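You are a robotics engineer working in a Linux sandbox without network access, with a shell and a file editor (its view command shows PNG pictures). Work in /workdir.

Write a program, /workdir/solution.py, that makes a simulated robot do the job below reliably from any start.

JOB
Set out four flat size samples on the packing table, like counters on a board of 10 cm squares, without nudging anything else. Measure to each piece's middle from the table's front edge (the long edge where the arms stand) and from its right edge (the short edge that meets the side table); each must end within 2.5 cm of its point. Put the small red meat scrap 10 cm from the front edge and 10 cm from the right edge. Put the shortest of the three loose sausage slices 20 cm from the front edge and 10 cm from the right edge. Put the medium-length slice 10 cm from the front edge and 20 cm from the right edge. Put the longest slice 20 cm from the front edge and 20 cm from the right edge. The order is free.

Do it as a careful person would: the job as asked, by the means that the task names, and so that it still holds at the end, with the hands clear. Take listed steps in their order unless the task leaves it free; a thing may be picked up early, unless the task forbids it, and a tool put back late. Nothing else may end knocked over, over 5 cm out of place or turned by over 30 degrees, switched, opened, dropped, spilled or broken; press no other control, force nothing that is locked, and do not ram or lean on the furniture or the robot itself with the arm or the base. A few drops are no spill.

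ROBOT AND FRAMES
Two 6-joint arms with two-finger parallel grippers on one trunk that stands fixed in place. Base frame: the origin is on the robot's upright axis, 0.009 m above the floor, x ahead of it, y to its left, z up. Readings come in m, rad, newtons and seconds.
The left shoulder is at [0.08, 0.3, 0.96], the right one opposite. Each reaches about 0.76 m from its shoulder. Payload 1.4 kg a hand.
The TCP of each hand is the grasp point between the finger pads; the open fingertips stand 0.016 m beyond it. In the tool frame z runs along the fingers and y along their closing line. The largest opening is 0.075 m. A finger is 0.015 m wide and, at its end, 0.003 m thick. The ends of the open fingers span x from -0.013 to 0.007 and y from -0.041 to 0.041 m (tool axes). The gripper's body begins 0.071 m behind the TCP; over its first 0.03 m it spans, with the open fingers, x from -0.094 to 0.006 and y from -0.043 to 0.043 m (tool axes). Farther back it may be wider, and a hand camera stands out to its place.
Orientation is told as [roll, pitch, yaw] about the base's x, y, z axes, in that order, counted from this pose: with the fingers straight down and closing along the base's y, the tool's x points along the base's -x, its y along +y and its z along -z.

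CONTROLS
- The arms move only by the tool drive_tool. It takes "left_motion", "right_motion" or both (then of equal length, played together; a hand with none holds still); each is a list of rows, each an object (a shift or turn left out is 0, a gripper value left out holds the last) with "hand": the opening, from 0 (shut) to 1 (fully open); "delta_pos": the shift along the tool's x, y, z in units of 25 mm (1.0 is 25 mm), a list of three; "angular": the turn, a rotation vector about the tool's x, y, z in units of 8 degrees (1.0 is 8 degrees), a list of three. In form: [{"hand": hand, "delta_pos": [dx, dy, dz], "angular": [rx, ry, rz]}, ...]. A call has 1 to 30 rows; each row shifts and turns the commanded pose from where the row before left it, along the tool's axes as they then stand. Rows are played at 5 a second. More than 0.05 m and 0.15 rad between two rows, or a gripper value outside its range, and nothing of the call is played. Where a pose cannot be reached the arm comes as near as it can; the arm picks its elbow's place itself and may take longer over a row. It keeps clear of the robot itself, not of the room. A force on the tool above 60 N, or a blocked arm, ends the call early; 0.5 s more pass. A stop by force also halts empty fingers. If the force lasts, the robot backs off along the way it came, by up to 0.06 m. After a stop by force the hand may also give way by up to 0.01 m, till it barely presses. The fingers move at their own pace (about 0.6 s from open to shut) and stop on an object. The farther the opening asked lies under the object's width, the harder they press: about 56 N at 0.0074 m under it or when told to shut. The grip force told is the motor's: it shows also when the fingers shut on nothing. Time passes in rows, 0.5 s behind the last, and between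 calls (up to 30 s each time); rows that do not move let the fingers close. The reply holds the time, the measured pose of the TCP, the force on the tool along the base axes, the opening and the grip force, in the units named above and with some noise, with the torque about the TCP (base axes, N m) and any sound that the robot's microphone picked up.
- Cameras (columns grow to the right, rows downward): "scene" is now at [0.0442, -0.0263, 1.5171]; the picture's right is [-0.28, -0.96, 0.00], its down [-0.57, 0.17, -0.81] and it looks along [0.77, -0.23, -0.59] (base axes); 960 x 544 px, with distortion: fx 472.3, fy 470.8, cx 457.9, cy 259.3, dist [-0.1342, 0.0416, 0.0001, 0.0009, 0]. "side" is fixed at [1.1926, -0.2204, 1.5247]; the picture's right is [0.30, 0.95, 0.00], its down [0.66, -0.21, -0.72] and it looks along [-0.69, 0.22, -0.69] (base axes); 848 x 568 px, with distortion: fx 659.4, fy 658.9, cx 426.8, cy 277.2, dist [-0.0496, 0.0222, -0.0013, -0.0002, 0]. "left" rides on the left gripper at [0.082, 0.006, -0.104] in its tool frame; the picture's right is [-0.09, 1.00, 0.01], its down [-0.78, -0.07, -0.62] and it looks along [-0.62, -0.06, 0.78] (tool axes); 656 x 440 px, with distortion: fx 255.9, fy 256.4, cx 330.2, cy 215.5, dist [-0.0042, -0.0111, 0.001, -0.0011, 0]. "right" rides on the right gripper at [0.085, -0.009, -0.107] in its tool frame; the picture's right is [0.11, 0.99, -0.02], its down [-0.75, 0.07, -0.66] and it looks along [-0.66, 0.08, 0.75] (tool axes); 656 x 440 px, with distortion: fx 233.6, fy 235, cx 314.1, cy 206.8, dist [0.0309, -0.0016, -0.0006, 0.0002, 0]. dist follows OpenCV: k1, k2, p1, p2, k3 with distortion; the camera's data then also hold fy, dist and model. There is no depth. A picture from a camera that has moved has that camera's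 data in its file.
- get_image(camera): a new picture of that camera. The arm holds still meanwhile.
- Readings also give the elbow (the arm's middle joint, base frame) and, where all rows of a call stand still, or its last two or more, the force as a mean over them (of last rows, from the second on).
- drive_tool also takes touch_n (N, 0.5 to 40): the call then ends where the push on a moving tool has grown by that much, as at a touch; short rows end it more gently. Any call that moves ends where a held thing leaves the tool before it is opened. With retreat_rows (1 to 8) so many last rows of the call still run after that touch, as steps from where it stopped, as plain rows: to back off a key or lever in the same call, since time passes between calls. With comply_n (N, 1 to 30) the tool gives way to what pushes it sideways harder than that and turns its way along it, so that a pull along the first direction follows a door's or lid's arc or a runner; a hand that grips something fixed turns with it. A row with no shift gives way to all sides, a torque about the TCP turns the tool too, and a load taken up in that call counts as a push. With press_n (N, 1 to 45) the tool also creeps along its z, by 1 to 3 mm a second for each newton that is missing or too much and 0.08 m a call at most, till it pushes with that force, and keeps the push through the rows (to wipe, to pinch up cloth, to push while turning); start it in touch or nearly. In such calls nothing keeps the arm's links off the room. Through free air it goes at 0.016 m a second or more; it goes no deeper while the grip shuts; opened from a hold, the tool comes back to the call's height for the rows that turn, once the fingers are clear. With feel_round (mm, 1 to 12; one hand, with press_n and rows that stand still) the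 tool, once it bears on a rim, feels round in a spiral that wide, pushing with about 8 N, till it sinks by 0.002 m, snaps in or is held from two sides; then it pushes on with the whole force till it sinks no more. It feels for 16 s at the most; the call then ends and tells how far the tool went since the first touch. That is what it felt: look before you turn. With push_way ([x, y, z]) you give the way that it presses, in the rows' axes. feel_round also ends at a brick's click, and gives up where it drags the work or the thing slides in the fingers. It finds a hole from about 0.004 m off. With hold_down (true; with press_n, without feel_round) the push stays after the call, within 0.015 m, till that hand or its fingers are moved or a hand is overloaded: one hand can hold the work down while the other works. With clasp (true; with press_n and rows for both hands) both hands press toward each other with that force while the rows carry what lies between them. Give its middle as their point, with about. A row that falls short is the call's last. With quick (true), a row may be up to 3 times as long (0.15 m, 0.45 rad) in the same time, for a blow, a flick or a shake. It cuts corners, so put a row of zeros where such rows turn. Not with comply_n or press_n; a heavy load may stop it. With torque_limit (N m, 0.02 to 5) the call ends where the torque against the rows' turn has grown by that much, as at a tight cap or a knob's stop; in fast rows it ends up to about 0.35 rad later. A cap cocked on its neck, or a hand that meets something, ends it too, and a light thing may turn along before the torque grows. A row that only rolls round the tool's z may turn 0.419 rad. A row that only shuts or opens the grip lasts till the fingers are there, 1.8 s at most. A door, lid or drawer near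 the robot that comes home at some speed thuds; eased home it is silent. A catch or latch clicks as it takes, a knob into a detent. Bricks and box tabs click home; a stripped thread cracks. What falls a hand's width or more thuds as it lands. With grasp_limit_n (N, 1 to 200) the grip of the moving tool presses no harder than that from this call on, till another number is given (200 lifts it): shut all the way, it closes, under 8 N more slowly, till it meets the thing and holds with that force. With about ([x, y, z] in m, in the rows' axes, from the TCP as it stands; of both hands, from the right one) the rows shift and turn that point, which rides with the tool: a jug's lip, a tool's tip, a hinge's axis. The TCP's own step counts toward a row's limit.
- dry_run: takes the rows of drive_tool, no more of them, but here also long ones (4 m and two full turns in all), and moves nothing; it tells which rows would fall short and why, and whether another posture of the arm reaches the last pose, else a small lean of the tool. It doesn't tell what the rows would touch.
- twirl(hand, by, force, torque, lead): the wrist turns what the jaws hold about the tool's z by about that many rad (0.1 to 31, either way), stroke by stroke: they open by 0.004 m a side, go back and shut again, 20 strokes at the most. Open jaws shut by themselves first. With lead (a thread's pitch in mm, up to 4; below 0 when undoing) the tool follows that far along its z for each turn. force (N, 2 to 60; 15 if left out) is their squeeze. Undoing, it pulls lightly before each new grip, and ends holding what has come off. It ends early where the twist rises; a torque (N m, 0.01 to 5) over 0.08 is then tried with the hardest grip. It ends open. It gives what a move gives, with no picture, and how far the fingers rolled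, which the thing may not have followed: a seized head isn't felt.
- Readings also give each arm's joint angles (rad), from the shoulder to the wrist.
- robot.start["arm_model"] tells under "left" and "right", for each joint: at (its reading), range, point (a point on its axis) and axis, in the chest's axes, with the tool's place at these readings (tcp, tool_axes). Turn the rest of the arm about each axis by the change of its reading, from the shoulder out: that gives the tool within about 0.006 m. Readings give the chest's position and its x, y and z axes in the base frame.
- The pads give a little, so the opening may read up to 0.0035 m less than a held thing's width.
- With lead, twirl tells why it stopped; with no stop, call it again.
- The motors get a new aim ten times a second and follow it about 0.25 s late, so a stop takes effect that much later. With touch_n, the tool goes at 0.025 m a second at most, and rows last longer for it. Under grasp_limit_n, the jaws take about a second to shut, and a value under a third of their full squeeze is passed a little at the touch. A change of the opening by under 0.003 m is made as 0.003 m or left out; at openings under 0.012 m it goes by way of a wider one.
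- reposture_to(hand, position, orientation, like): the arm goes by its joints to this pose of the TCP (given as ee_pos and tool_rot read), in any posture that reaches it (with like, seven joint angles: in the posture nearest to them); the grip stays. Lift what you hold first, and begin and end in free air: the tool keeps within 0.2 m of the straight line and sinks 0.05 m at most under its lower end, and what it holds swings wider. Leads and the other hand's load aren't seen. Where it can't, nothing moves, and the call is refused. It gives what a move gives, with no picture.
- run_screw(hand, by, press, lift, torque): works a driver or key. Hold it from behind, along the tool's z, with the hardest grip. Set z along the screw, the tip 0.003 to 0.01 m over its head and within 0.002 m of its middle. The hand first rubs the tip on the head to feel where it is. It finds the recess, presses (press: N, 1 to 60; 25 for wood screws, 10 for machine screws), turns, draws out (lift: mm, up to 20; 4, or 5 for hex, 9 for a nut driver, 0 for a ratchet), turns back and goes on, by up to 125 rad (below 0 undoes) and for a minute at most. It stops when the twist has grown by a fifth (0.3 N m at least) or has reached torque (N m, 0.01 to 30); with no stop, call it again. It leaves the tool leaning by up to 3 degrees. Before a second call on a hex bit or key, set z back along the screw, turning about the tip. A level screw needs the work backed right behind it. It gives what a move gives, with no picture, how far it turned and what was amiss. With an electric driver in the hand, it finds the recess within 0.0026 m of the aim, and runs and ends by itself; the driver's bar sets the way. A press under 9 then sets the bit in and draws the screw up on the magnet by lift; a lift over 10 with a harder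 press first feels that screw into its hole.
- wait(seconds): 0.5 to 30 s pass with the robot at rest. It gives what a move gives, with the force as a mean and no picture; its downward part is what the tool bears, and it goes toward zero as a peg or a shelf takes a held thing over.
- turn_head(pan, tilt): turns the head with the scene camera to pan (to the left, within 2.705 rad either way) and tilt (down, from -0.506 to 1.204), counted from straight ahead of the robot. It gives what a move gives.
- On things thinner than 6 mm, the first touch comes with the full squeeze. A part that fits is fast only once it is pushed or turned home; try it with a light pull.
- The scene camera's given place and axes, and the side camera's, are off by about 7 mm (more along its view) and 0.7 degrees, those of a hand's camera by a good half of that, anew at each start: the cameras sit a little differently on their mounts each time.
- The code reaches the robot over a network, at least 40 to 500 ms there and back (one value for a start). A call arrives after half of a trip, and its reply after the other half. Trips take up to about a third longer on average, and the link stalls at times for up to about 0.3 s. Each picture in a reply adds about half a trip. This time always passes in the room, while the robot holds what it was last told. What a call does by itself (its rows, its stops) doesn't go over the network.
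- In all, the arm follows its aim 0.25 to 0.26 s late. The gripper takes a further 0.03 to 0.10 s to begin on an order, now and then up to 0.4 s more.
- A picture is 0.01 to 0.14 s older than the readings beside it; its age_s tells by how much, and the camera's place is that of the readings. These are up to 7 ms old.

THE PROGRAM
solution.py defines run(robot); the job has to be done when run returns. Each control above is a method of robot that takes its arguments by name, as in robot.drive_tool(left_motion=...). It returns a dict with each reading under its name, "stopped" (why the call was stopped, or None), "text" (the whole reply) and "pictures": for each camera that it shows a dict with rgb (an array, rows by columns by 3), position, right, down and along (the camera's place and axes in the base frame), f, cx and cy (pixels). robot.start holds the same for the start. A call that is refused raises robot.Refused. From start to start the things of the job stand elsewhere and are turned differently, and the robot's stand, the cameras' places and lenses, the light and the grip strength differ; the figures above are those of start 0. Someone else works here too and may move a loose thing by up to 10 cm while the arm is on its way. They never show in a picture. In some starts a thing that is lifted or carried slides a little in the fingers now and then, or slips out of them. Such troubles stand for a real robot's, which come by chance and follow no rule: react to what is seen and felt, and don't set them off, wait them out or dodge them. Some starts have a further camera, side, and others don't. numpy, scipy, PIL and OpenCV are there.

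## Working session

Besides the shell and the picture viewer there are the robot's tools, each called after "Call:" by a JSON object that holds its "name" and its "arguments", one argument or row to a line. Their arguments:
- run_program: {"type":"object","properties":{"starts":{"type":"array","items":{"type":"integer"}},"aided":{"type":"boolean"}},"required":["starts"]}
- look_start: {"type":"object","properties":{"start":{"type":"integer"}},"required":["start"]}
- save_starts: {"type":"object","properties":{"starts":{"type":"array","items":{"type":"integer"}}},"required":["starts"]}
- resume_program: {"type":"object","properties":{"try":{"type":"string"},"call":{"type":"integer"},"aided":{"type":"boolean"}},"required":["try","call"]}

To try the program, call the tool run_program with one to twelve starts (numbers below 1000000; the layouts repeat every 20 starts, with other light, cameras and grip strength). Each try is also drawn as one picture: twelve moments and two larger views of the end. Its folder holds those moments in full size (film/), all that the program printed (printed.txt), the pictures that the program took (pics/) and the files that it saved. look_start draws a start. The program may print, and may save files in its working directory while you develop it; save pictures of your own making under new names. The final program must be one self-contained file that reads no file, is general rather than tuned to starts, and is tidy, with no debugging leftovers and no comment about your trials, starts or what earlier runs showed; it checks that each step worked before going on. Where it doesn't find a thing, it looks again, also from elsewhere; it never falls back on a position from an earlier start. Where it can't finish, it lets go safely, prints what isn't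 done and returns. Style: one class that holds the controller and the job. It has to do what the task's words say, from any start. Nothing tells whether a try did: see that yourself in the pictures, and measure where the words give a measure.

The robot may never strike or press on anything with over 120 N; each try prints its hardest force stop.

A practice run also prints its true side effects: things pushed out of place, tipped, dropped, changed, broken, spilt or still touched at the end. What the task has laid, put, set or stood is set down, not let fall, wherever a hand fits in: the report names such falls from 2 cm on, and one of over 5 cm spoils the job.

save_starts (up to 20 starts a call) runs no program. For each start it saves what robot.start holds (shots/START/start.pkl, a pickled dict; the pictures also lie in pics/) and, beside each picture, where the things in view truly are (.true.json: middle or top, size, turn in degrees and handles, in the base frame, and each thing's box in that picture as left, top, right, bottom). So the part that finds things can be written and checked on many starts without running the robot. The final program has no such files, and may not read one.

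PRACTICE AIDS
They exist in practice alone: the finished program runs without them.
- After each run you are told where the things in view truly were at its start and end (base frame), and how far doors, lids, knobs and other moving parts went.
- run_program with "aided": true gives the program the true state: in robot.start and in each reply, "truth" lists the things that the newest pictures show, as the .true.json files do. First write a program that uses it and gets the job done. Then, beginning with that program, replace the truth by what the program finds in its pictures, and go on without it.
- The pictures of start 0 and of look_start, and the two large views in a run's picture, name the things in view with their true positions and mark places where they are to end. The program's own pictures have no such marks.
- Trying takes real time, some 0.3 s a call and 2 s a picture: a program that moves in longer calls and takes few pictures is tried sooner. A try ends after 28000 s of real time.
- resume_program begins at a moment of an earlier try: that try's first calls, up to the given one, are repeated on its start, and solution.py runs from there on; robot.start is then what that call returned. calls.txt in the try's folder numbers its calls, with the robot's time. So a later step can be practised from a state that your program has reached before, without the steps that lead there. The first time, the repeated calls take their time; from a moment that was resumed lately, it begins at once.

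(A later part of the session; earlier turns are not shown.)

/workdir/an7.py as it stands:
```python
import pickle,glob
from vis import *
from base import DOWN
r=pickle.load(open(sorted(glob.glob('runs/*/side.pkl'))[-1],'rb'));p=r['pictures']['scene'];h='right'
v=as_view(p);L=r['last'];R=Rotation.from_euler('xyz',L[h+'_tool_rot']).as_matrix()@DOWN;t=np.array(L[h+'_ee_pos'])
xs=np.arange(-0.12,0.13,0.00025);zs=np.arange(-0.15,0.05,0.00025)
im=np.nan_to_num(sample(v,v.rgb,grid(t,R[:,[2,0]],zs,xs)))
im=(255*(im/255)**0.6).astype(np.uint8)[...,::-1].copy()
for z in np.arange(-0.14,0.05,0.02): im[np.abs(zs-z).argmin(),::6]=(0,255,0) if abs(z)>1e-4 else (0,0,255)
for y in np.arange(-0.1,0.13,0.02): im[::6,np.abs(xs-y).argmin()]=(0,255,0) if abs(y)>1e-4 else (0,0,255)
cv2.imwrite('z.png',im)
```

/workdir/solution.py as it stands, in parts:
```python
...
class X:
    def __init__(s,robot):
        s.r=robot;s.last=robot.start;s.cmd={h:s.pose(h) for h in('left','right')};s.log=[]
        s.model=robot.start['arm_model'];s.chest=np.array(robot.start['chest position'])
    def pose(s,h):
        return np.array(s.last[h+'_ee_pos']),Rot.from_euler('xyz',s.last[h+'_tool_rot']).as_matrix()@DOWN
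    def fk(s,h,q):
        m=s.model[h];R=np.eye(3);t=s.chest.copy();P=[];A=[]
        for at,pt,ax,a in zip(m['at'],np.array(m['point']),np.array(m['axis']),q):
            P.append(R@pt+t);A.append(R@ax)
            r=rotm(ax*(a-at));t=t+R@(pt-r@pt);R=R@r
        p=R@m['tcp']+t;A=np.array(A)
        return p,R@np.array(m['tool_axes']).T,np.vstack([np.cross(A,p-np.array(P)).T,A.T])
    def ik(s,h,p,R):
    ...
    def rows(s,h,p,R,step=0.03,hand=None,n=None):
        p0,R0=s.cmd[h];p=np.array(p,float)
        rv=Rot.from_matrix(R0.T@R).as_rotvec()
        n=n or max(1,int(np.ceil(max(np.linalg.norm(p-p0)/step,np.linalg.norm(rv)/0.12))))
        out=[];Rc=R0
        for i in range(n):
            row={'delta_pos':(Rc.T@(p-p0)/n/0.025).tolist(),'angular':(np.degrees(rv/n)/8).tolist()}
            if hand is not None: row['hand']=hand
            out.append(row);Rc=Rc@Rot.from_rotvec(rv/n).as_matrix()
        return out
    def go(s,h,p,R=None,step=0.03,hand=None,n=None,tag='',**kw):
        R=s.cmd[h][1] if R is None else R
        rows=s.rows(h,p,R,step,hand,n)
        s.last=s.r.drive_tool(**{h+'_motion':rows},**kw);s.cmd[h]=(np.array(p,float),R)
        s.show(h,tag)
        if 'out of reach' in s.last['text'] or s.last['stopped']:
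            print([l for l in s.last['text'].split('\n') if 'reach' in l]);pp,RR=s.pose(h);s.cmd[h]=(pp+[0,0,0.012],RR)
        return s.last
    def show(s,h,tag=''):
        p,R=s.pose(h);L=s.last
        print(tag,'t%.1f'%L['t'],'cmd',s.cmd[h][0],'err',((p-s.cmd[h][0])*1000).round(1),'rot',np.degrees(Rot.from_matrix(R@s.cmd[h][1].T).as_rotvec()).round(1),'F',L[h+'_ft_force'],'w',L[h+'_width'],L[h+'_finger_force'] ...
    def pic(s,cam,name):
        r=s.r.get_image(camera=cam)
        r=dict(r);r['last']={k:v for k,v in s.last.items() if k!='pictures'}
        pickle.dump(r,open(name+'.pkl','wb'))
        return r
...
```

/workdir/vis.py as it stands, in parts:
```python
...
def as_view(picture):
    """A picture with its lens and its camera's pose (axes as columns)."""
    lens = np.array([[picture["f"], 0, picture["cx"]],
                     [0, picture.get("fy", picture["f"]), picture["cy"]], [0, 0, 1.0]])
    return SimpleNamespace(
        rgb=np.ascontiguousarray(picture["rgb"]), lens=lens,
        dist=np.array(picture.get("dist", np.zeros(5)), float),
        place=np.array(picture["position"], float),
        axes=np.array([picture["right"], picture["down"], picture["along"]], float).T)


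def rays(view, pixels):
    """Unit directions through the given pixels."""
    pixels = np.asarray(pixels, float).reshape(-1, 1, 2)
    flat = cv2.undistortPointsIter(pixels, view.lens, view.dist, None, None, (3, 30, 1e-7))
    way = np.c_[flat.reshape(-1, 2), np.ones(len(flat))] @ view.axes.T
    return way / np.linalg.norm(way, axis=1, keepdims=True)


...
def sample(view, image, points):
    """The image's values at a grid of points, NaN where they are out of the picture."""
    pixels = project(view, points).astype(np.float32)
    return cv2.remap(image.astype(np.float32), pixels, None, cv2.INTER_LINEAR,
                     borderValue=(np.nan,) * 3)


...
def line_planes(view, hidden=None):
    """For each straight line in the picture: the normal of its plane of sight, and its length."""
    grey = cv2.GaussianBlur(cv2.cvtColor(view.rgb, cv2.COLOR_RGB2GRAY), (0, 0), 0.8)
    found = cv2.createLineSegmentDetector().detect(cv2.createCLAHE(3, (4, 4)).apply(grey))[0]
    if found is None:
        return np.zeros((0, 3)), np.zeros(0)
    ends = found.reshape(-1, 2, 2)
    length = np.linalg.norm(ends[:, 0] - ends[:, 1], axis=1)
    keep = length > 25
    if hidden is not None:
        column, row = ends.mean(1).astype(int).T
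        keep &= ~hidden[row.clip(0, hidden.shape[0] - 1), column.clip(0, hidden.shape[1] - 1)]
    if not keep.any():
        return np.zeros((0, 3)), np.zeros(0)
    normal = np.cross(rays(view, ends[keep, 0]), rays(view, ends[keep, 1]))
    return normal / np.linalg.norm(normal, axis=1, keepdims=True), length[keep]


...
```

Call:
{"name": "run_program", "arguments": {
  "starts": [7],
  "aided": true
}}

```text
start 7: the program ran to its end; ended at 12 s after 9 calls; force stops 0; side effects: none; picture: runs/006_start7/film.png
truly, at the start (base frame, m): sausage scrap middle [0.355, -0.253, 0.855], turned 105.0 degrees; loose sausage slice middle [0.607, -0.299, 0.855]; loose sausage slice middle [0.602, -0.189, 0.856]; loose sausage slice middle [0.574, -0.081, 0.857]; slice of the part-filled pouch middle [0.413, -0.051, 0.863]; slice of the part-filled pouch middle [0.419, -0.043, 0.856]; slice of the part-filled pouch middle [0.438, -0.034, 0.864]; part-filled pouch middle [0.429, -0.007, 0.863]; slice of the part-filled pouch middle [0.439, -0.016, 0.856]; slice of the part-filled pouch middle [0.455, -0.012, 0.864]; slice of the part-filled pouch middle [0.46, 0.009, 0.856]; slice of the part-filled pouch middle [0.472, 0.013, 0.863]; lower pouch of the fan middle [0.493, 0.501, 0.854]; lower pouch of the fan middle [0.494, 0.5, 0.853]; top pouch of the fan middle [0.475, 0.517, 0.855]; lower pouch of the fan middle [0.478, 0.515, 0.852]
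truly, at the end (base frame, m): sausage scrap middle [0.355, -0.253, 0.855], turned 105.0 degrees; packing table top [0.695, 0.628, 0.852], turned -87.0 degrees; loose sausage slice middle [0.607, -0.299, 0.855]; loose sausage slice middle [0.602, -0.189, 0.856]; loose sausage slice middle [0.574, -0.081, 0.857]; top pouch of the fan middle [0.475, 0.517, 0.855]; lower pouch of the fan middle [0.478, 0.515, 0.852]; lower pouch of the fan middle [0.489, 0.508, 0.853]; lower pouch of the fan middle [0.493, 0.501, 0.854]; lower pouch of the fan middle [0.494, 0.5, 0.853]; slice of the part-filled pouch middle [0.413, -0.051, 0.863]; slice of the part-filled pouch middle [0.438, -0.034, 0.864]; slice of the part-filled pouch middle [0.419, -0.043, 0.856]; part-filled pouch middle [0.429, -0.007, 0.863]; slice of the part-filled pouch middle [0.455, -0.012, 0.864]; slice of the part-filled pouch middle [0.439, -0.016, 0.856]
 t1.8 cmd [0.22 0.5  1.02] err [-1.6 -1.6 -0.2] rot [-0.   0.5  0. ] F [-2.0, -5.0, -4.1] w 0.075 0.0 
[ 0.0453 -0.231   0.      2.1526 -0.652   0.463   0.9811]
 t4.3 cmd [ 0.36 -0.2   1.12] err [-1.7  1.5 -0.2] rot [0.1 0.5 0.2] F [-0.9, 1.4, 0.0] w 0.0 36.6 
 t5.7 cmd [ 0.4039 -0.1481  1.1391] err [-2.7  0.7  3.5] rot [-0.6 -0.2  0.1] F [-1.0, -0.8, -0.7] w 0.0 36.1 
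 t7.0 cmd [ 0.4235 -0.1197  1.1712] err [-4.3  0.7  4.1] rot [-0.4 -0.5 -0.2] F [-0.3, -0.1, 2.5] w 0.0 36.5 
 t8.2 cmd [ 0.4134 -0.1117  1.1967] err [-2.3  0.7  2.5] rot [-0.2 -0.4 -0.2] F [-2.8, 1.2, 0.4] w 0.0 36.4 
 t9.4 cmd [ 0.38 -0.12  1.2 ] err [-2.2  1.   3.6] rot [-0.1 -0.4 -0.1] F [-2.4, 2.3, 1.4] w 0.0 36.1
```

```bash
cd /workdir; python3 an7.py
```

```text
(no output)
```

View /workdir/z.png

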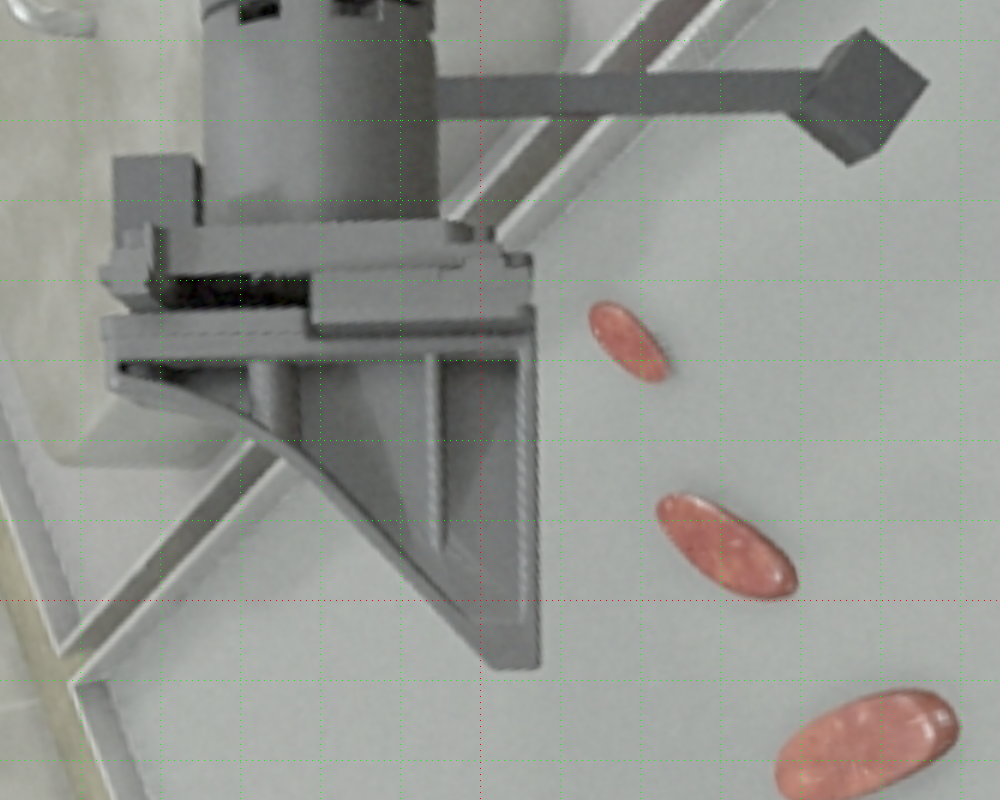

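```bash
cd /workdir; cat > main.py <<'E'
"""Sets out a meat scrap and three sausage slices on a 10 cm grid at the table's front right corner.

The head camera maps the table's corner, the pieces and whatever else lies there. A hand's camera
guides the fingertips round a piece; they feel for the table, pinch gently, carry the piece low
and set it down. After every move the head camera measures all four pieces again.

The table frame has its origin at that corner on the table's top: x runs away from the front
edge, y away from the right edge, z up. Lengths are in metres.
"""
from types import SimpleNamespace

import cv2
import numpy as np
from scipy import ndimage
from scipy.optimize import least_squares
from scipy.spatial.transform import Rotation

SCRAP = "meat scrap"
SLICES = ("shortest slice", "medium slice", "longest slice")
GOALS = {SCRAP: (0.1, 0.1), SLICES[1]: (0.1, 0.2), SLICES[0]: (0.2, 0.1), SLICES[2]: (0.2, 0.2)}
AIMED_MISS = 0.011          # a piece farther than this from its point is moved again
ALLOWED_MISS = 0.02         # the job's 2.5 cm, less the error of measuring
MOST_MOVES = 24
GRIP_FORCE = 4.5            # N; soft food dents from 7 N on

BENCH_HEIGHT = 0.85         # a usual bench; serves for the first look, until the top is felt
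RIM_HEIGHT, RIM_WIDTH = 0.025, 0.006
PIECE_HEIGHT = 0.009
MAP_STEP = 0.001
MAP_SPAN = np.arange(0, 0.56, MAP_STEP)
PLAN_STEP = 0.002
PLAN_SPAN = np.arange(-0.2, 0.6, PLAN_STEP)

HANDS = {"left": 1, "right": -1}
OPENING = 0.075
TIP = np.array([0.007, 0.0, 0.016])     # the fingertips' camera-side edge, in the tool frame
UP = np.array([0.0, 0.0, 1.0])
FINGERS_DOWN = np.diag([-1.0, 1.0, -1.0])


class Setback(Exception):
    """A step did not work; the hand withdraws and the table is looked at again."""


# ---------------------------------------------------------------- geometry

def turn(vector):
    return Rotation.from_rotvec(vector).as_matrix()


def turn_vector(matrix):
    return Rotation.from_matrix(matrix).as_rotvec()


def attitude(yaw, tilt):
    """Tool axes with a level closing line and the fingers tilted from straight down toward yaw."""
    return Rotation.from_euler("yz", np.stack([-tilt, yaw], -1)).as_matrix() @ FINGERS_DOWN


def level_way(angle):
    return np.stack([np.cos(angle), np.sin(angle), np.zeros_like(angle)], -1)


def extent(piece, angle):
    """How far an oval piece spans in the direction of angle."""
    off = angle - piece.heading
    return np.hypot(piece.length * np.cos(off), piece.width * np.sin(off))


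def border(piece, at, heading):
    """Points round an oval piece laid at the given places and headings."""
    around = np.linspace(0, 2 * np.pi, 16, endpoint=False)[:, None]
    heading = np.asarray(heading)[..., None]
    return (np.asarray(at)[..., None, :] + piece.length / 2 * np.cos(around) * level_way(heading)
            + piece.width / 2 * np.sin(around) * level_way(heading + np.pi / 2))


def hand_parts(opening):
    """Points on the two fingers and on the gripper's body, in the tool frame."""
    sections = [(0.016, -0.005, 0.003), (0.006, -0.014, 0.005), (-0.005, -0.025, 0.008),
                (-0.02, -0.04, 0.014), (-0.04, -0.06, 0.022), (-0.056, -0.098, 0.027)]
    parts = [[(x, side * (opening / 2 + y), z) for z, back, thick in sections
              for x in np.linspace(back, TIP[0], 4) for y in (0, thick)] for side in (-1, 1)]
    parts.append([(x, y, z) for x in (-0.098, -0.045, TIP[0]) for y in (-0.048, 0, 0.048)
                  for z in (-0.056, -0.1)] + [(-0.02, y, -0.15) for y in (-0.03, 0.03)])
    return [np.array(part) for part in parts]


def forward_kinematics(model, angles):
    """TCP, tool axes and Jacobian in the chest's frame, for rows of joint angles."""
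    spin, shift = np.tile(np.eye(3), (len(angles), 1, 1)), np.zeros((len(angles), 3))
    points, axes = [], []
    for zero, point, axis, angle in zip(model["at"], model["point"], model["axis"], angles.T):
        points.append(spin @ point + shift)
        axes.append(spin @ axis)
        spin = spin @ turn(np.outer(angle - zero, axis))
        shift = points[-1] - spin @ point
    tcp = spin @ model["tcp"] + shift
    points, axes = np.stack(points, 2), np.stack(axes, 2)
    jacobian = np.concatenate([np.cross(axes, tcp[:, :, None] - points, axis=1), axes], 1)
    return tcp, spin @ np.array(model["tool_axes"]).T, jacobian


def inverse_kinematics(model, tcps, tools, spare):
    """Joint angles that stay spare off the stops and off a straight elbow, and which poses they reach."""
    low, high = np.array(model["range"], float).T
    room = np.minimum(spare, (high - low) / 2)
    low, high = low + room, high - room
    low[3] = 0.3 + 3 * spare
    angles = np.tile([0, 0.6, 0, 1.3, 0.9, np.pi / 2, 0], (len(tcps), 1))
    for _ in range(20):
        tcp, tool, jacobian = forward_kinematics(model, angles)
        miss = np.c_[tcps - tcp, turn_vector(tools @ tool.transpose(0, 2, 1))]
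        reached = np.abs(miss).max(1) < 5e-4
        if reached.all():
            break
        flipped = jacobian.transpose(0, 2, 1)
        step = np.linalg.solve(flipped @ jacobian + 1e-5 * np.eye(7), flipped @ miss[..., None])[..., 0]
        angles = (angles + step / np.maximum(1, 2 * np.abs(step).max(1, keepdims=True))).clip(low, high)
    return angles, reached


def clearance(obstacles, points):
    """Distance from points to the nearest obstacle, each given as its height and distance map."""
    cell = np.rint((points[..., :2] - PLAN_SPAN[0]) / PLAN_STEP).astype(int).clip(0, len(PLAN_SPAN) - 1)
    nearest = np.full(points.shape[:-1], np.inf)
    for height, distances in obstacles:
        beside, above = distances[cell[..., 0], cell[..., 1]], points[..., 2] - height
        apart = np.where((beside > 0) & (above > 0), np.hypot(beside, above), np.maximum(beside, above))
        nearest = np.minimum(nearest, apart)
    return nearest


def shortfall(value, wanted):
    """A cost that is 0 from wanted upward, 1 at zero, and grows fast below that."""
    return np.maximum(0, 1 - value / wanted) ** 2


# ---------------------------------------------------------------- pictures

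def as_view(picture):
    """A picture with its lens and its camera's pose (axes as columns)."""
    lens = np.array([[picture["f"], 0, picture["cx"]],
                     [0, picture.get("fy", picture["f"]), picture["cy"]], [0, 0, 1.0]])
    return SimpleNamespace(
        rgb=np.ascontiguousarray(picture["rgb"]), lens=lens,
        dist=np.array(picture.get("dist", np.zeros(5)), float),
        place=np.array(picture["position"], float),
        axes=np.array([picture["right"], picture["down"], picture["along"]], float).T,
        hidden=np.zeros(picture["rgb"].shape[:2], np.uint8))


def reframe(view, origin, axes):
    """Restates the camera's pose in the frame with this origin and these axes."""
    view.place, view.axes = axes.T @ (view.place - origin), axes.T @ view.axes


def rays(view, pixels):
    """Unit directions through the given pixels."""
    pixels = np.asarray(pixels, float).reshape(-1, 1, 2)
    flat = cv2.undistortPointsIter(pixels, view.lens, view.dist, None, None, (3, 30, 1e-7))
    way = np.c_[flat.reshape(-1, 2), np.ones(len(flat))] @ view.axes.T
    return way / np.linalg.norm(way, axis=1, keepdims=True)


def project(view, points):
    """Pixels of points; those far outside the field of view land off the picture."""
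    local = (points - view.place) @ view.axes
    depth = np.maximum(local[..., 2], 1e-3)
    x, y = local[..., 0] / depth, local[..., 1] / depth
    k1, k2, p1, p2, k3 = view.dist
    r = np.minimum(x * x + y * y, 3.0)
    gain = 1 + r * (k1 + r * (k2 + r * k3))
    bent = np.stack([x * gain + 2 * p1 * x * y + p2 * (r + 2 * x * x),
                     y * gain + p1 * (r + 2 * y * y) + 2 * p2 * x * y], -1)
    return (bent * np.diag(view.lens)[:2] + view.lens[:2, 2]).clip(-9999, 9999)


def grid(origin, axes, rows, columns):
    return origin + rows[:, None, None] * axes[:, 0] + columns[None, :, None] * axes[:, 1]


def sample(view, image, points):
    """The image's values at a grid of points, NaN where they are out of the picture."""
    pixels = project(view, points).astype(np.float32)
    return cv2.remap(image.astype(np.float32), pixels, None, cv2.INTER_LINEAR, borderValue=np.nan)


def line_planes(view):
    """For each straight line in the picture: the normal of its plane of sight, and its length."""
    grey = cv2.GaussianBlur(cv2.cvtColor(view.rgb, cv2.COLOR_RGB2GRAY), (0, 0), 0.8)
    found = cv2.createLineSegmentDetector().detect(cv2.createCLAHE(3, (4, 4)).apply(grey))[0]
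    ends = np.zeros((0, 2, 2)) if found is None else found.reshape(-1, 2, 2)
    length = np.linalg.norm(ends[:, 0] - ends[:, 1], axis=1)
    column, row = ends.mean(1).astype(int).clip(0, np.array(grey.shape[::-1]) - 1).T
    keep = (length > 25) & (cv2.dilate(view.hidden, np.ones((15, 15)))[row, column] == 0)
    if not keep.any():
        return np.zeros((0, 3)), np.zeros(0)
    normal = np.cross(rays(view, ends[keep, 0]), rays(view, ends[keep, 1]))
    return normal / np.linalg.norm(normal, axis=1, keepdims=True), length[keep]


def square_up(normals, weights, room_axes, spans):
    """The turn (within spans, in degrees) that lays most lines along the room's axes, or None.

    room_axes holds these axes for each line, as columns in the frame of its normal.
    """
    if len(weights) < 12:
        return None
    pairs = np.einsum("nik,nj->ijkn", room_axes, normals).reshape(9, -1)

    def misses(turns):
        return np.abs(turns.reshape(-1, 9) @ pairs).reshape(-1, 3, len(weights)).min(1)

    ranges = [np.radians(np.arange(-span, span + 0.1)) for span in spans]
    tries = np.stack(np.meshgrid(*ranges), -1).reshape(-1, 3)
    start = tries[(np.exp(-0.5 * (misses(turn(tries)) / 0.015) ** 2) @ weights).argmax()]
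    best = least_squares(lambda v: np.sqrt(weights * np.log1p((misses(turn(v))[0] / 0.006) ** 2)), start + 1e-4)
    return turn(best.x) if (misses(turn(best.x)) < 0.012).sum() >= 12 else None


def level(view):
    """Sets the camera's roll and pitch right by the room's lines."""
    normals, lengths = line_planes(view)
    fix = square_up(normals, lengths, np.tile(np.eye(3), (len(lengths), 1, 1)), (2, 2, 20))
    if fix is not None and fix[2, 2] > np.cos(np.radians(3)):
        view.axes = turn(np.cross(fix[2], UP)) @ view.axes


def trace_step(strip, offsets, along):
    """Slope and offset of the sharpest rise across a strip's rows, traced along its columns."""
    rise = np.nan_to_num(np.gradient(cv2.blur(strip, (9, 1)), axis=0))
    at, strength = offsets[rise.argmax(0)], rise.max(0)
    good = strength >= 0.3 * np.percentile(strength, 75)
    return least_squares(lambda line: np.polyval(line, along[good]) - at[good],
                         [0, np.median(at[good])], loss="cauchy", f_scale=0.001).x


def find_corner(view, height):
    """Origin and axes of the table frame, or None if an edge isn't seen.

    The front edge is the farthest long step from dark to bright ahead of the robot; the right
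    edge is the left bank of the dark gap between the tables. Steel stands out best in blue.
    """
    light = np.log(view.rgb[..., 2].astype(np.float32) + 10)
    origin = (height + RIM_HEIGHT) * UP
    ahead, across = np.arange(0.18, 0.62, 0.002), np.arange(-0.8, 0.8, 0.008)
    yaws = np.radians(np.arange(-20, 20.1, 0.4))
    strips = np.array([sample(view, light, grid(origin, turn(yaw * UP), ahead, across)) for yaw in yaws])
    steps = np.nan_to_num(strips[:, 4:] - strips[:, :-4]).clip(-0.4, 0.4).mean(2)
    if steps.max() < 0.06:
        return None
    farthest = np.nonzero(steps.max(0) > 0.6 * steps.max())[0][-1]
    steps[:, :max(farthest - 6, 0)] = 0
    best_yaw, best_row = np.unravel_index(steps.argmax(), steps.shape)
    axes = turn(yaws[best_yaw] * UP)
    origin = origin + ahead[best_row + 2] * axes[:, 0]

    deep, across = np.arange(0.02, 0.6, 0.004), np.arange(-0.8, 0.6, 0.002)
    gaps = []
    for skew in np.arange(-0.03, 0.031, 0.005):
        strip = sample(view, light, grid(origin, axes @ [[1, 0], [skew, 1], [0, 0]], deep, across))
        for width in range(7, 15):
            bed = cv2.filter2D(strip, -1, np.ones((1, width)) / width, anchor=(0, 0))[:, 2:-width - 1]
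            banks = np.minimum(strip[:, :-width - 3], strip[:, width + 3:])
            depth = np.nan_to_num(banks - bed).clip(-0.3, 0.6).mean(0)
            gaps.append((depth.max(), skew, across[depth.argmax() + width + 2]))
    depth, skew, side = max(gaps)
    if depth < 0.15:
        return None
    origin = origin + side * axes[:, 1]

    near, along = np.arange(-0.012, 0.0121, 0.0005), np.arange(0.02, 0.5, 0.002)
    front = trace_step(sample(view, light, grid(origin, axes, near, along)), near, along)
    sideways = axes @ [[0, 1], [1, skew], [0, 0]]
    right = trace_step(sample(view, light, grid(origin, sideways, near, along)), near, along)
    corner = origin + axes @ [front[1] + RIM_WIDTH / 2, right[1] + RIM_WIDTH / 2, -RIM_HEIGHT]
    return corner, axes @ turn((right[0] + skew - front[0]) / 2 * UP)


def split_touching(mask):
    """The mask cut apart at its notches, which ovals have only where they touch."""
    contour = max(cv2.findContours(mask.astype(np.uint8), cv2.RETR_EXTERNAL, cv2.CHAIN_APPROX_NONE)[0], key=len)
    hull = np.sort(cv2.convexHull(contour, returnPoints=False), axis=0)
    try:
        notches = cv2.convexityDefects(contour, hull)
    except cv2.error:
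        notches = None
    if notches is None or len(notches) < 2:
        return [mask]
    shallow, deep = notches[np.argsort(notches[:, 0, 3])[-2:], 0]
    if deep[3] / 256 * MAP_STEP < 0.003:
        return [mask]
    start, end = contour[deep[2], 0], contour[shallow[2], 0]
    if shallow[3] / 256 * MAP_STEP < 0.0015:
        points = contour[:, 0]
        way_round = np.abs(np.arange(len(points)) - deep[2])
        way_round = np.minimum(way_round, len(points) - way_round)
        end = points[(way_round / (np.linalg.norm(points - start, axis=1) + 1)).argmax()]
    cut = cv2.line(mask.astype(np.uint8), tuple(map(int, start)), tuple(map(int, end)), 0, 1)
    labels, count = ndimage.label(cut)
    parts = [labels == label for label in range(1, count + 1) if (labels == label).sum() >= 25]
    return [bit for part in parts for bit in split_touching(part)] if len(parts) > 1 else [mask]


def red_patches(view, height=0.0):
    """The red patches that lie on a level plane of the table frame, each described as an oval."""
    points = grid((height + 0.4 * PIECE_HEIGHT) * UP, np.eye(3), MAP_SPAN, MAP_SPAN)
    rgb = cv2.GaussianBlur(view.rgb.astype(np.float32), (0, 0), 0.6) + 8
    red = sample(view, np.log(rgb[..., 0] / rgb[..., 1]), points)
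    unseen = ~(sample(view, view.hidden, points) < 0.5)
    if unseen.all():
        return []
    red = np.nan_to_num(red - np.median(red[~unseen]))
    unseen = ndimage.binary_dilation(unseen, iterations=2)
    labels, _ = ndimage.label(red > 0.2)
    patches = []
    for label, box in enumerate(ndimage.find_objects(labels), 1):
        own = labels[box] == label
        peak = np.percentile(red[box][own], 90)
        if own.sum() < 25 or peak < 0.28:
            continue
        body = ndimage.binary_fill_holes(own & (red[box] > min(0.55 * peak, 0.33)))
        for part in split_touching(body):
            cells = np.argwhere(part) * MAP_STEP
            if len(cells) < 20:
                continue
            spread, ways = np.linalg.eigh(np.cov(cells.T))
            width, length = 4 * np.sqrt(np.maximum(spread, 1e-8))
            inside = ((((cells - cells.mean(0)) @ ways / [width, length]) ** 2).sum(1) <= 0.25).mean()
            middle = cells.mean(0) + [MAP_SPAN[box[0].start], MAP_SPAN[box[1].start]]
            patches.append(SimpleNamespace(
                at=np.r_[middle, 0.0], length=length, width=width, heading=np.arctan2(ways[1, 1], ways[0, 1]),
                oval=inside, redness=np.percentile(red[box][part], 90), whole=not unseen[box][part].any()))
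    return patches


def oval_mask(pieces, span, margin=0.0):
    """Which cells of a square map the pieces cover."""
    x, y = np.meshgrid(span, span, indexing="ij")
    mask = np.zeros(x.shape, bool)
    for piece in pieces:
        dx, dy = x - piece.at[0], y - piece.at[1]
        along = (dx * np.cos(piece.heading) + dy * np.sin(piece.heading)) / (piece.length / 2 + margin)
        across = (dy * np.cos(piece.heading) - dx * np.sin(piece.heading)) / (piece.width / 2 + margin)
        mask |= along ** 2 + across ** 2 <= 1
    return mask


def find_clutter(view, pieces):
    """The cells of the planning map under things other than the pieces, found by their outlines."""
    light = cv2.GaussianBlur(np.log(view.rgb.mean(2, dtype=np.float32) + 10), (0, 0), 1.0)
    edges = np.nan_to_num(sample(view, np.hypot(*np.gradient(light)), grid(0 * UP, np.eye(3), PLAN_SPAN, PLAN_SPAN)))
    inner = np.outer(PLAN_SPAN > 0.035, PLAN_SPAN > 0.035)
    marks = (edges > max(0.028, 4 * np.median(edges[inner]))) & inner & ~oval_mask(pieces, PLAN_SPAN, 0.01)
    labels, _ = ndimage.label(ndimage.binary_closing(marks, iterations=2), np.ones((3, 3)))
    clutter = np.zeros(marks.shape, np.uint8)
    for label in np.nonzero(np.bincount(labels.ravel())[1:] > 150)[0] + 1:
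        cv2.fillConvexPoly(clutter, cv2.convexHull(np.argwhere(labels == label)[:, ::-1].astype(np.int32)), 1)
    return clutter > 0


def find_camera_offset(view, opening):
    """How far a hand's camera sits off its given place (tool frame), by the fingertips; or None."""
    zs, ys = np.arange(-0.012, 0.042, 0.00025), np.arange(-0.014, 0.014, 0.00025)
    light = np.log(view.rgb.mean(2, dtype=np.float32) + 10)
    tips = []
    for side in (-1, 1):
        origin = np.array([TIP[0], side * (opening / 2 + 0.0015), 0])
        patch = sample(view, light, grid(origin, np.eye(3)[:, [2, 1]], zs, ys))
        finger, ground = np.percentile(patch[:20], 15), np.percentile(patch[-20:], 30)
        if not ground - finger > 0.5:
            return None
        labels, _ = ndimage.label(patch < (finger + ground) / 2)
        rows, columns = np.nonzero(labels == np.bincount(labels[:20].ravel())[1:].argmax() + 1)
        end = rows > rows.max() - 10
        if rows.max() > len(zs) - 10 or np.ptp(ys[columns[end]]) > 0.006:
            return None
        tips.append(origin + [0, ys[columns[end]].mean(), zs[rows.max()]])
    apart = tips[1] - tips[0]
    scale = (opening + 0.003) / apart[1]
    if abs(apart[2]) > 0.003 or abs(scale - 1) > 0.07:
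        return None
    return TIP - view.place - scale * (np.mean(tips, 0) - view.place)


# ---------------------------------------------------------------- the job

class SampleLayout:
    """Controller for both arms and the job itself."""

    def __init__(self, robot):
        self.robot = robot
        self.reading = robot.start
        self.chest = np.array(robot.start["chest position"])
        self.arms = {}
        for hand in HANDS:
            camera = as_view(robot.start["pictures"][hand])
            reframe(camera, *self.read_pose(hand))
            self.arms[hand] = SimpleNamespace(
                model=robot.start["arm_model"][hand],
                aim=self.read_pose(hand),       # the commanded pose
                shift=np.zeros(3),              # true place less read place, table frame
                twist=np.eye(3),                # true tool axes in the read ones
                housing=camera.place - 0.014 * camera.axes[:, 2],
                camera_offsets=[], lines=[], sightings=[], holding=False, low=False)
        self.height = BENCH_HEIGHT
        self.felt_heights = []
        self.corner, self.axes = np.zeros(3), np.eye(3)
        self.head = None
        self.pieces = {}
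        self.sizes = {}
        self.clutter = None

    # ------------------------------------------------------------ the whole job

    def run(self):
        tries = dict.fromkeys(GOALS, 0)
        for hand in HANDS:
            self.park(hand)
        for _ in range(MOST_MOVES):
            self.survey()
            move = self.next_move(tries)
            if move is None:
                break
            name, spot, grip = move
            tries[name] += 1
            try:
                self.pick(self.pieces[name], spot, grip)
                self.place(self.pieces[name], spot, grip)
            except (Setback, self.robot.Refused) as setback:
                print(f"{name}: {setback}")
            self.withdraw(grip.hand)
        else:
            self.survey()
        self.report()

    def miss(self, name):
        return np.linalg.norm(self.pieces[name].at[:2] - GOALS[name])

    def report(self):
        for name in GOALS:
            if name not in self.pieces:
                print(f"Not done: the {name} was not found.")
            elif self.miss(name) > ALLOWED_MISS:
                print(f"Not done: the {name} lies {100 * self.miss(name):.1f} cm from its point.")
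            else:
                print(f"The {name} lies {100 * self.miss(name):.1f} cm from its point.")

    def next_move(self, tries):
        """The piece to move next, where to and with which grip; None if there is nothing to do."""
        due = [name for name in GOALS if name in self.pieces
               and self.miss(name) > (AIMED_MISS if tries[name] < 4 else ALLOWED_MISS)]

        def blocked(name):
            others = [self.pieces[other] for other in due if other != name]
            goal, size = np.r_[GOALS[name], 0], self.pieces[name].length
            return any(np.linalg.norm(border(other, other.at, other.heading) - goal, axis=1).min() < 0.3 * size + 0.01
                       or np.linalg.norm(other.at - goal) < 0.03 for other in others)

        for name in sorted(due, key=lambda name: (blocked(name), tries[name] // 3)):
            piece = self.pieces[name]
            spots = [] if blocked(name) else [np.r_[GOALS[name], 0]]
            for spot in spots + self.waiting_spots(piece):
                grip = self.plan_grip(piece, spot, HANDS)
                if grip is not None:
                    return name, spot, grip
        return None

    # ------------------------------------------------------------ picking and placing

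    def pick(self, piece, spot, grip):
        """Brings the fingertips down round the piece, pinches it and lifts it a little."""
        hand = grip.hand
        arm = self.arms[hand]
        arm.sightings = []
        self.reach_out(hand, grip.tip + 0.075 * UP, grip.tool, max(grip.opening, 0.05))
        self.sight(hand, piece)
        better = self.plan_grip(piece, spot, [hand])
        if better is None:
            raise Setback("it is out of reach")
        vars(grip).update(vars(better))
        arm.low = True
        self.glide(hand, self.within_reach(hand, grip.tip + 0.04 * UP, grip.tool), grip.tool, grip.opening)
        self.sight(hand, piece)
        for _ in range(4):
            self.settle(hand, grip.tip + 0.02 * UP)
            self.touch_down(hand, grip.tip)
            arm.sightings = []
            self.sight(hand, piece, touching=True)
            off = (self.tip_pose(hand)[0] - grip.tip) @ turn(grip.yaw * UP)
            if abs(off[0]) < 0.002 + 0.05 * piece.length and abs(off[1]) < grip.margin - 0.002:
                break
            self.rise(hand, 0.014)
        else:
            raise Setback("the fingers did not come down round it")
        arm.holding = True
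        self.drive(hand, [arm.aim] * 2, 0.0, grasp_limit_n=GRIP_FORCE)
        self.check_hold(hand, piece)
        self.rise(hand, 0.014)
        self.check_hold(hand, piece)

    def place(self, piece, spot, grip):
        """Carries the held piece low to its spot, sets it on the table and lets go."""
        hand = grip.hand
        for _ in range(3):
            offset, heading = self.held_pose(hand, piece)
            release = self.plan_release(piece, spot, grip, offset, heading)
            here = self.tip_pose(hand)[0]
            if np.linalg.norm((release.tip - here)[:2]) < 0.012:
                break
            height = self.carrying_height(piece, grip, release, offset, heading)
            if height > here[2] + 0.004:
                self.rise(hand, height)
            self.glide(hand, release.tip + height * UP, release.tool, step=0.015)
            self.check_hold(hand, piece)
        self.settle(hand, release.tip + 0.014 * UP)
        self.touch_down(hand, release.tip)
        self.let_go(hand)

    def check_hold(self, hand, piece):
        if self.reading[f"{hand}_width"] < 0.35 * piece.width:
            self.arms[hand].holding = False
            raise Setback("it is not in the fingers")

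    def let_go(self, hand):
        arm = self.arms[hand]
        width = self.reading[f"{hand}_width"]
        for wider in (0.006, 0.016):
            self.drive(hand, [arm.aim], min(width + wider, OPENING), grasp_limit_n=20)
        arm.holding = False

    def withdraw(self, hand):
        """Sets down whatever the hand still holds, lifts it straight off the table and parks it."""
        arm = self.arms[hand]
        if arm.holding and self.reading[f"{hand}_width"] > 0.003:
            try:
                self.touch_down(hand, self.tip_pose(hand)[0] * [1, 1, 0])
            except Setback:
                pass
            self.let_go(hand)
        if arm.low:
            self.rise(hand, 0.03)
            tip, tool = self.tip_pose(hand)
            self.glide(hand, self.within_reach(hand, np.r_[tip[:2], 0.075], tool), tool)
        arm.holding = arm.low = False
        self.park(hand)

    # ------------------------------------------------------------ planning

    def obstacles(self, moved):
        """Height and distance map of everything that the hand has to keep off."""
        def layer(height, mask):
            outside, inside = (cv2.distanceTransform(part.astype(np.uint8), cv2.DIST_L2, 5) for part in (~mask, mask))
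            return height, (outside - inside).clip(-500, 500) * PLAN_STEP

        x, y = np.meshgrid(PLAN_SPAN, PLAN_SPAN, indexing="ij")
        others = oval_mask([piece for piece in self.pieces.values() if piece is not moved], PLAN_SPAN)
        depth = ndimage.distance_transform_edt(self.clutter) * PLAN_STEP
        rim = (x > -0.008) & ((x < RIM_WIDTH) | (y < RIM_WIDTH))
        return [layer(PIECE_HEIGHT, others), layer(RIM_HEIGHT, rim), layer(0.018, self.clutter),
                layer(0.045, depth > 0.04), layer(0.1, (y < -0.04) & (x > 0))]

    def hand_clearance(self, hand, obstacles, tips, tools, openings):
        """For each pose, how far the fingers and body, and how far the camera, stay from obstacles."""
        shut, spread = (np.vstack(hand_parts(opening)) for opening in (0.0, 1.0))
        points = shut - TIP + np.reshape(openings, (-1, 1, 1)) * (spread - shut)
        points = tips[:, None] + points @ tools.transpose(0, 2, 1)
        housing = tips + tools @ (self.arms[hand].housing - TIP)
        return (clearance(obstacles, points).min(1),
                np.minimum(clearance(obstacles, housing), housing[:, 2]) - 0.018)

    def crowding(self, hand, obstacles, tips, tools, openings):
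        """A cost for poses that bring the hand near obstacles; infinite where it would hit one."""
        fingers, camera = self.hand_clearance(hand, obstacles, tips, tools, openings)
        cost = 6 * shortfall(fingers, 0.016) + 6 * shortfall(camera, 0.02)
        return np.where((fingers > -0.003) & (camera > 0), cost, np.inf)

    def reachable(self, hand, tips, tools, spare=0.08):
        tcps, tools = self.as_read(hand, tips, tools)
        return inverse_kinematics(self.arms[hand].model, tcps - self.chest, tools, spare)[1]

    def plan_grip(self, piece, spot, hands):
        """The best way to pinch the piece such that the same hand and tilt can lay it on the spot."""
        obstacles = self.obstacles(piece)
        yaws, tilts = np.radians(np.arange(-130, 131, 5.0)), np.radians(np.arange(6, 49, 3.0))
        yaw, tilt = (part.ravel() for part in np.meshgrid(yaws, tilts))
        tools = attitude(yaw, tilt)
        behind = 0.006 * (1 - tilt / np.radians(50))[:, None] * level_way(yaw)
        askew = np.abs((yaw - piece.heading + np.pi / 2) % np.pi - np.pi / 2)
        span = extent(piece, yaw + np.pi / 2)
        best = None
        for hand in hands:
            usable = self.reachable(hand, piece.at - behind + 0.022 * UP, tools)
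            if not usable.any():
                continue
            landing = np.where(self.reachable(hand, spot - behind + 0.022 * UP, tools),
                               self.crowding(hand, obstacles, spot - behind, tools, piece.width + 0.016), np.inf)
            landing = np.repeat(landing.reshape(len(tilts), -1).min(1), len(yaws))
            for margin in (0.013, 0.009, 0.006):
                opening = np.minimum(span + 2 * margin, OPENING)
                cost = (self.crowding(hand, obstacles, piece.at - behind, tools, opening) + landing
                        + 4 * shortfall((opening - span) / 2, 0.013) + 2.5 * np.sin(askew) ** 2
                        + (tilt / np.radians(42)) ** 4 + 0.1 * yaw ** 2)
                cost[~usable | (opening < span + 0.008)] = np.inf
                i = cost.argmin()
                if cost[i] < (np.inf if best is None else best.cost):
                    best = SimpleNamespace(cost=cost[i], hand=hand, yaw=yaw[i], tilt=tilt[i], tool=tools[i],
                                           tip=piece.at - behind[i], opening=opening[i],
                                           margin=(opening[i] - span[i]) / 2)
        return best

    def plan_release(self, piece, spot, grip, offset, heading):
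        """The hand's pose that lays the held piece on the spot, turned to leave room all round."""
        hand = grip.hand
        obstacles = self.obstacles(piece)
        now = self.hand_yaw(hand)
        yaw = now + np.radians(np.arange(-120, 121, 4.0))
        tools = attitude(yaw, np.full_like(yaw, grip.tilt))
        tips = spot - turn(yaw[:, None] * UP) @ offset
        outline = border(piece, spot, yaw + heading)
        cost = (self.crowding(hand, obstacles, tips, tools, self.reading[f"{hand}_width"] + 0.016)
                + 6 * shortfall(clearance(obstacles, outline).min(1), 0.025) + 0.5 * (yaw - now) ** 2)
        for name, other in self.pieces.items():
            if other is not piece and self.miss(name) > ALLOWED_MISS:
                apart = np.linalg.norm(outline - np.r_[GOALS[name], 0], axis=2).min(1)
                cost += 3 * shortfall(apart - other.length / 2, 0.025)
        cost[~self.reachable(hand, tips + 0.018 * UP, tools, spare=0.06)] = np.inf
        i = cost.argmin()
        if not np.isfinite(cost[i]):
            raise Setback("the hand cannot lay it there")
        return SimpleNamespace(tip=tips[i], tool=tools[i], yaw=yaw[i])

    def carrying_height(self, piece, grip, release, offset, heading):
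        """The lowest height at which the hand and the piece clear everything on their way."""
        obstacles = self.obstacles(piece)
        share = np.linspace(0, 1, 25)
        start = self.tip_pose(grip.hand)[0] * [1, 1, 0]
        yaw = self.hand_yaw(grip.hand) + share * (release.yaw - self.hand_yaw(grip.hand))
        tools = attitude(yaw, np.full_like(yaw, grip.tilt))
        for height in np.arange(0.016, 0.045, 0.004):
            tips = start + share[:, None] * (release.tip - start) + height * UP
            outline = border(piece, tips + turn(yaw[:, None] * UP) @ offset, yaw + heading)
            room = self.hand_clearance(grip.hand, obstacles, tips, tools, self.reading[f"{grip.hand}_width"])
            if min(np.min(room), clearance(obstacles, outline).min()) > 0.011:
                break
        return height

    def waiting_spots(self, piece):
        """Free places for a piece that cannot go to its point in one move."""
        x, y = np.meshgrid(np.arange(0.06, 0.25, 0.02), np.arange(0.05, 0.3, 0.02))
        spots = np.c_[x.ravel(), y.ravel(), np.zeros(x.size)]
        cost = 6 * shortfall(clearance(self.obstacles(piece), spots), piece.length / 2 + 0.02)
        for name, other in self.pieces.items():
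            if other is not piece:
                apart = np.linalg.norm(spots[:, :2] - GOALS[name], axis=1)
                cost += 3 * shortfall(apart, (piece.length + other.length) / 2)
        cost[np.linalg.norm(spots - piece.at, axis=1) < 0.04] = np.inf
        return list(spots[np.argsort(cost)[:3]])

    # ------------------------------------------------------------ seeing with the head

    def head_view(self, pan, tilt):
        if self.head is None or np.abs(np.subtract(self.head, (pan, tilt))).max() > 0.05:
            self.head = (float(pan), float(min(tilt, 1.15)))
            self.reading = self.robot.turn_head(pan=self.head[0], tilt=self.head[1])
            self.reading = self.robot.wait(seconds=0.5)
        view = as_view(self.robot.get_image(camera="scene")["pictures"]["scene"])
        level(view)
        return view

    def look_at_corner(self, aside):
        """A head picture of the work area, in the table frame, which it sets anew; or None."""
        if self.clutter is None:
            for pan, tilt in ((0, 0.9), (-0.45, 0.85), (0.45, 0.85)):
                frame = find_corner(self.head_view(pan + aside[0], tilt + aside[1]), self.height)
                if frame is not None:
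                    self.corner, self.axes = frame
                    break
            else:
                return None
        x, y, z = self.corner + self.axes @ [0.18, 0.15, 0] - [0.03, 0, 1.5]
        view = self.head_view(np.arctan2(y, x) + aside[0], np.arctan2(-z, np.hypot(x, y)) + aside[1])
        frame = find_corner(view, self.height)
        if frame is None:
            return None
        self.corner, self.axes = frame
        reframe(view, *frame)
        return view

    def survey(self):
        """Maps the table with the arms parked; looks again from elsewhere for what is missing."""
        self.pieces = {}
        for aside in ((0, 0), (0.3, 0.15), (-0.3, -0.15)):
            view = self.look_at_corner(aside)
            if view is not None:
                found = self.name_pieces(red_patches(view))
                if len(found) >= len(self.pieces):
                    self.pieces, self.clutter = found, find_clutter(view, found.values())
            if len(self.pieces) == len(GOALS):
                return

    def name_pieces(self, patches):
        """Tells the loose pieces from other red things and names them by their lengths."""
        slices = [p for p in patches if p.whole and 0.035 < p.length < 0.14 and 0.014 < p.width < 0.055
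                  and p.oval > 0.88]
        slices = sorted(slices, key=lambda p: -p.redness)[:3]
        slices = [p for p in slices if p.redness > 0.65 * slices[0].redness]
        if not self.sizes and len(slices) == 3:
            self.sizes = dict(zip(SLICES, sorted(p.length for p in slices)))
        found = {}
        for name, size in self.sizes.items():
            alike = [p for p in slices if abs(p.length - size) < 0.1 * size]
            if alike:
                found[name] = min(alike, key=lambda p: abs(p.length - size))
        scraps = [p for p in patches if p.whole and p.length < 0.03 and p.width > 0.004]
        if scraps:
            found[SCRAP] = max(scraps, key=lambda p: p.redness)
        return found

    # ------------------------------------------------------------ seeing with a hand

    def hand_view(self, hand):
        """A picture from the hand, in the table frame.

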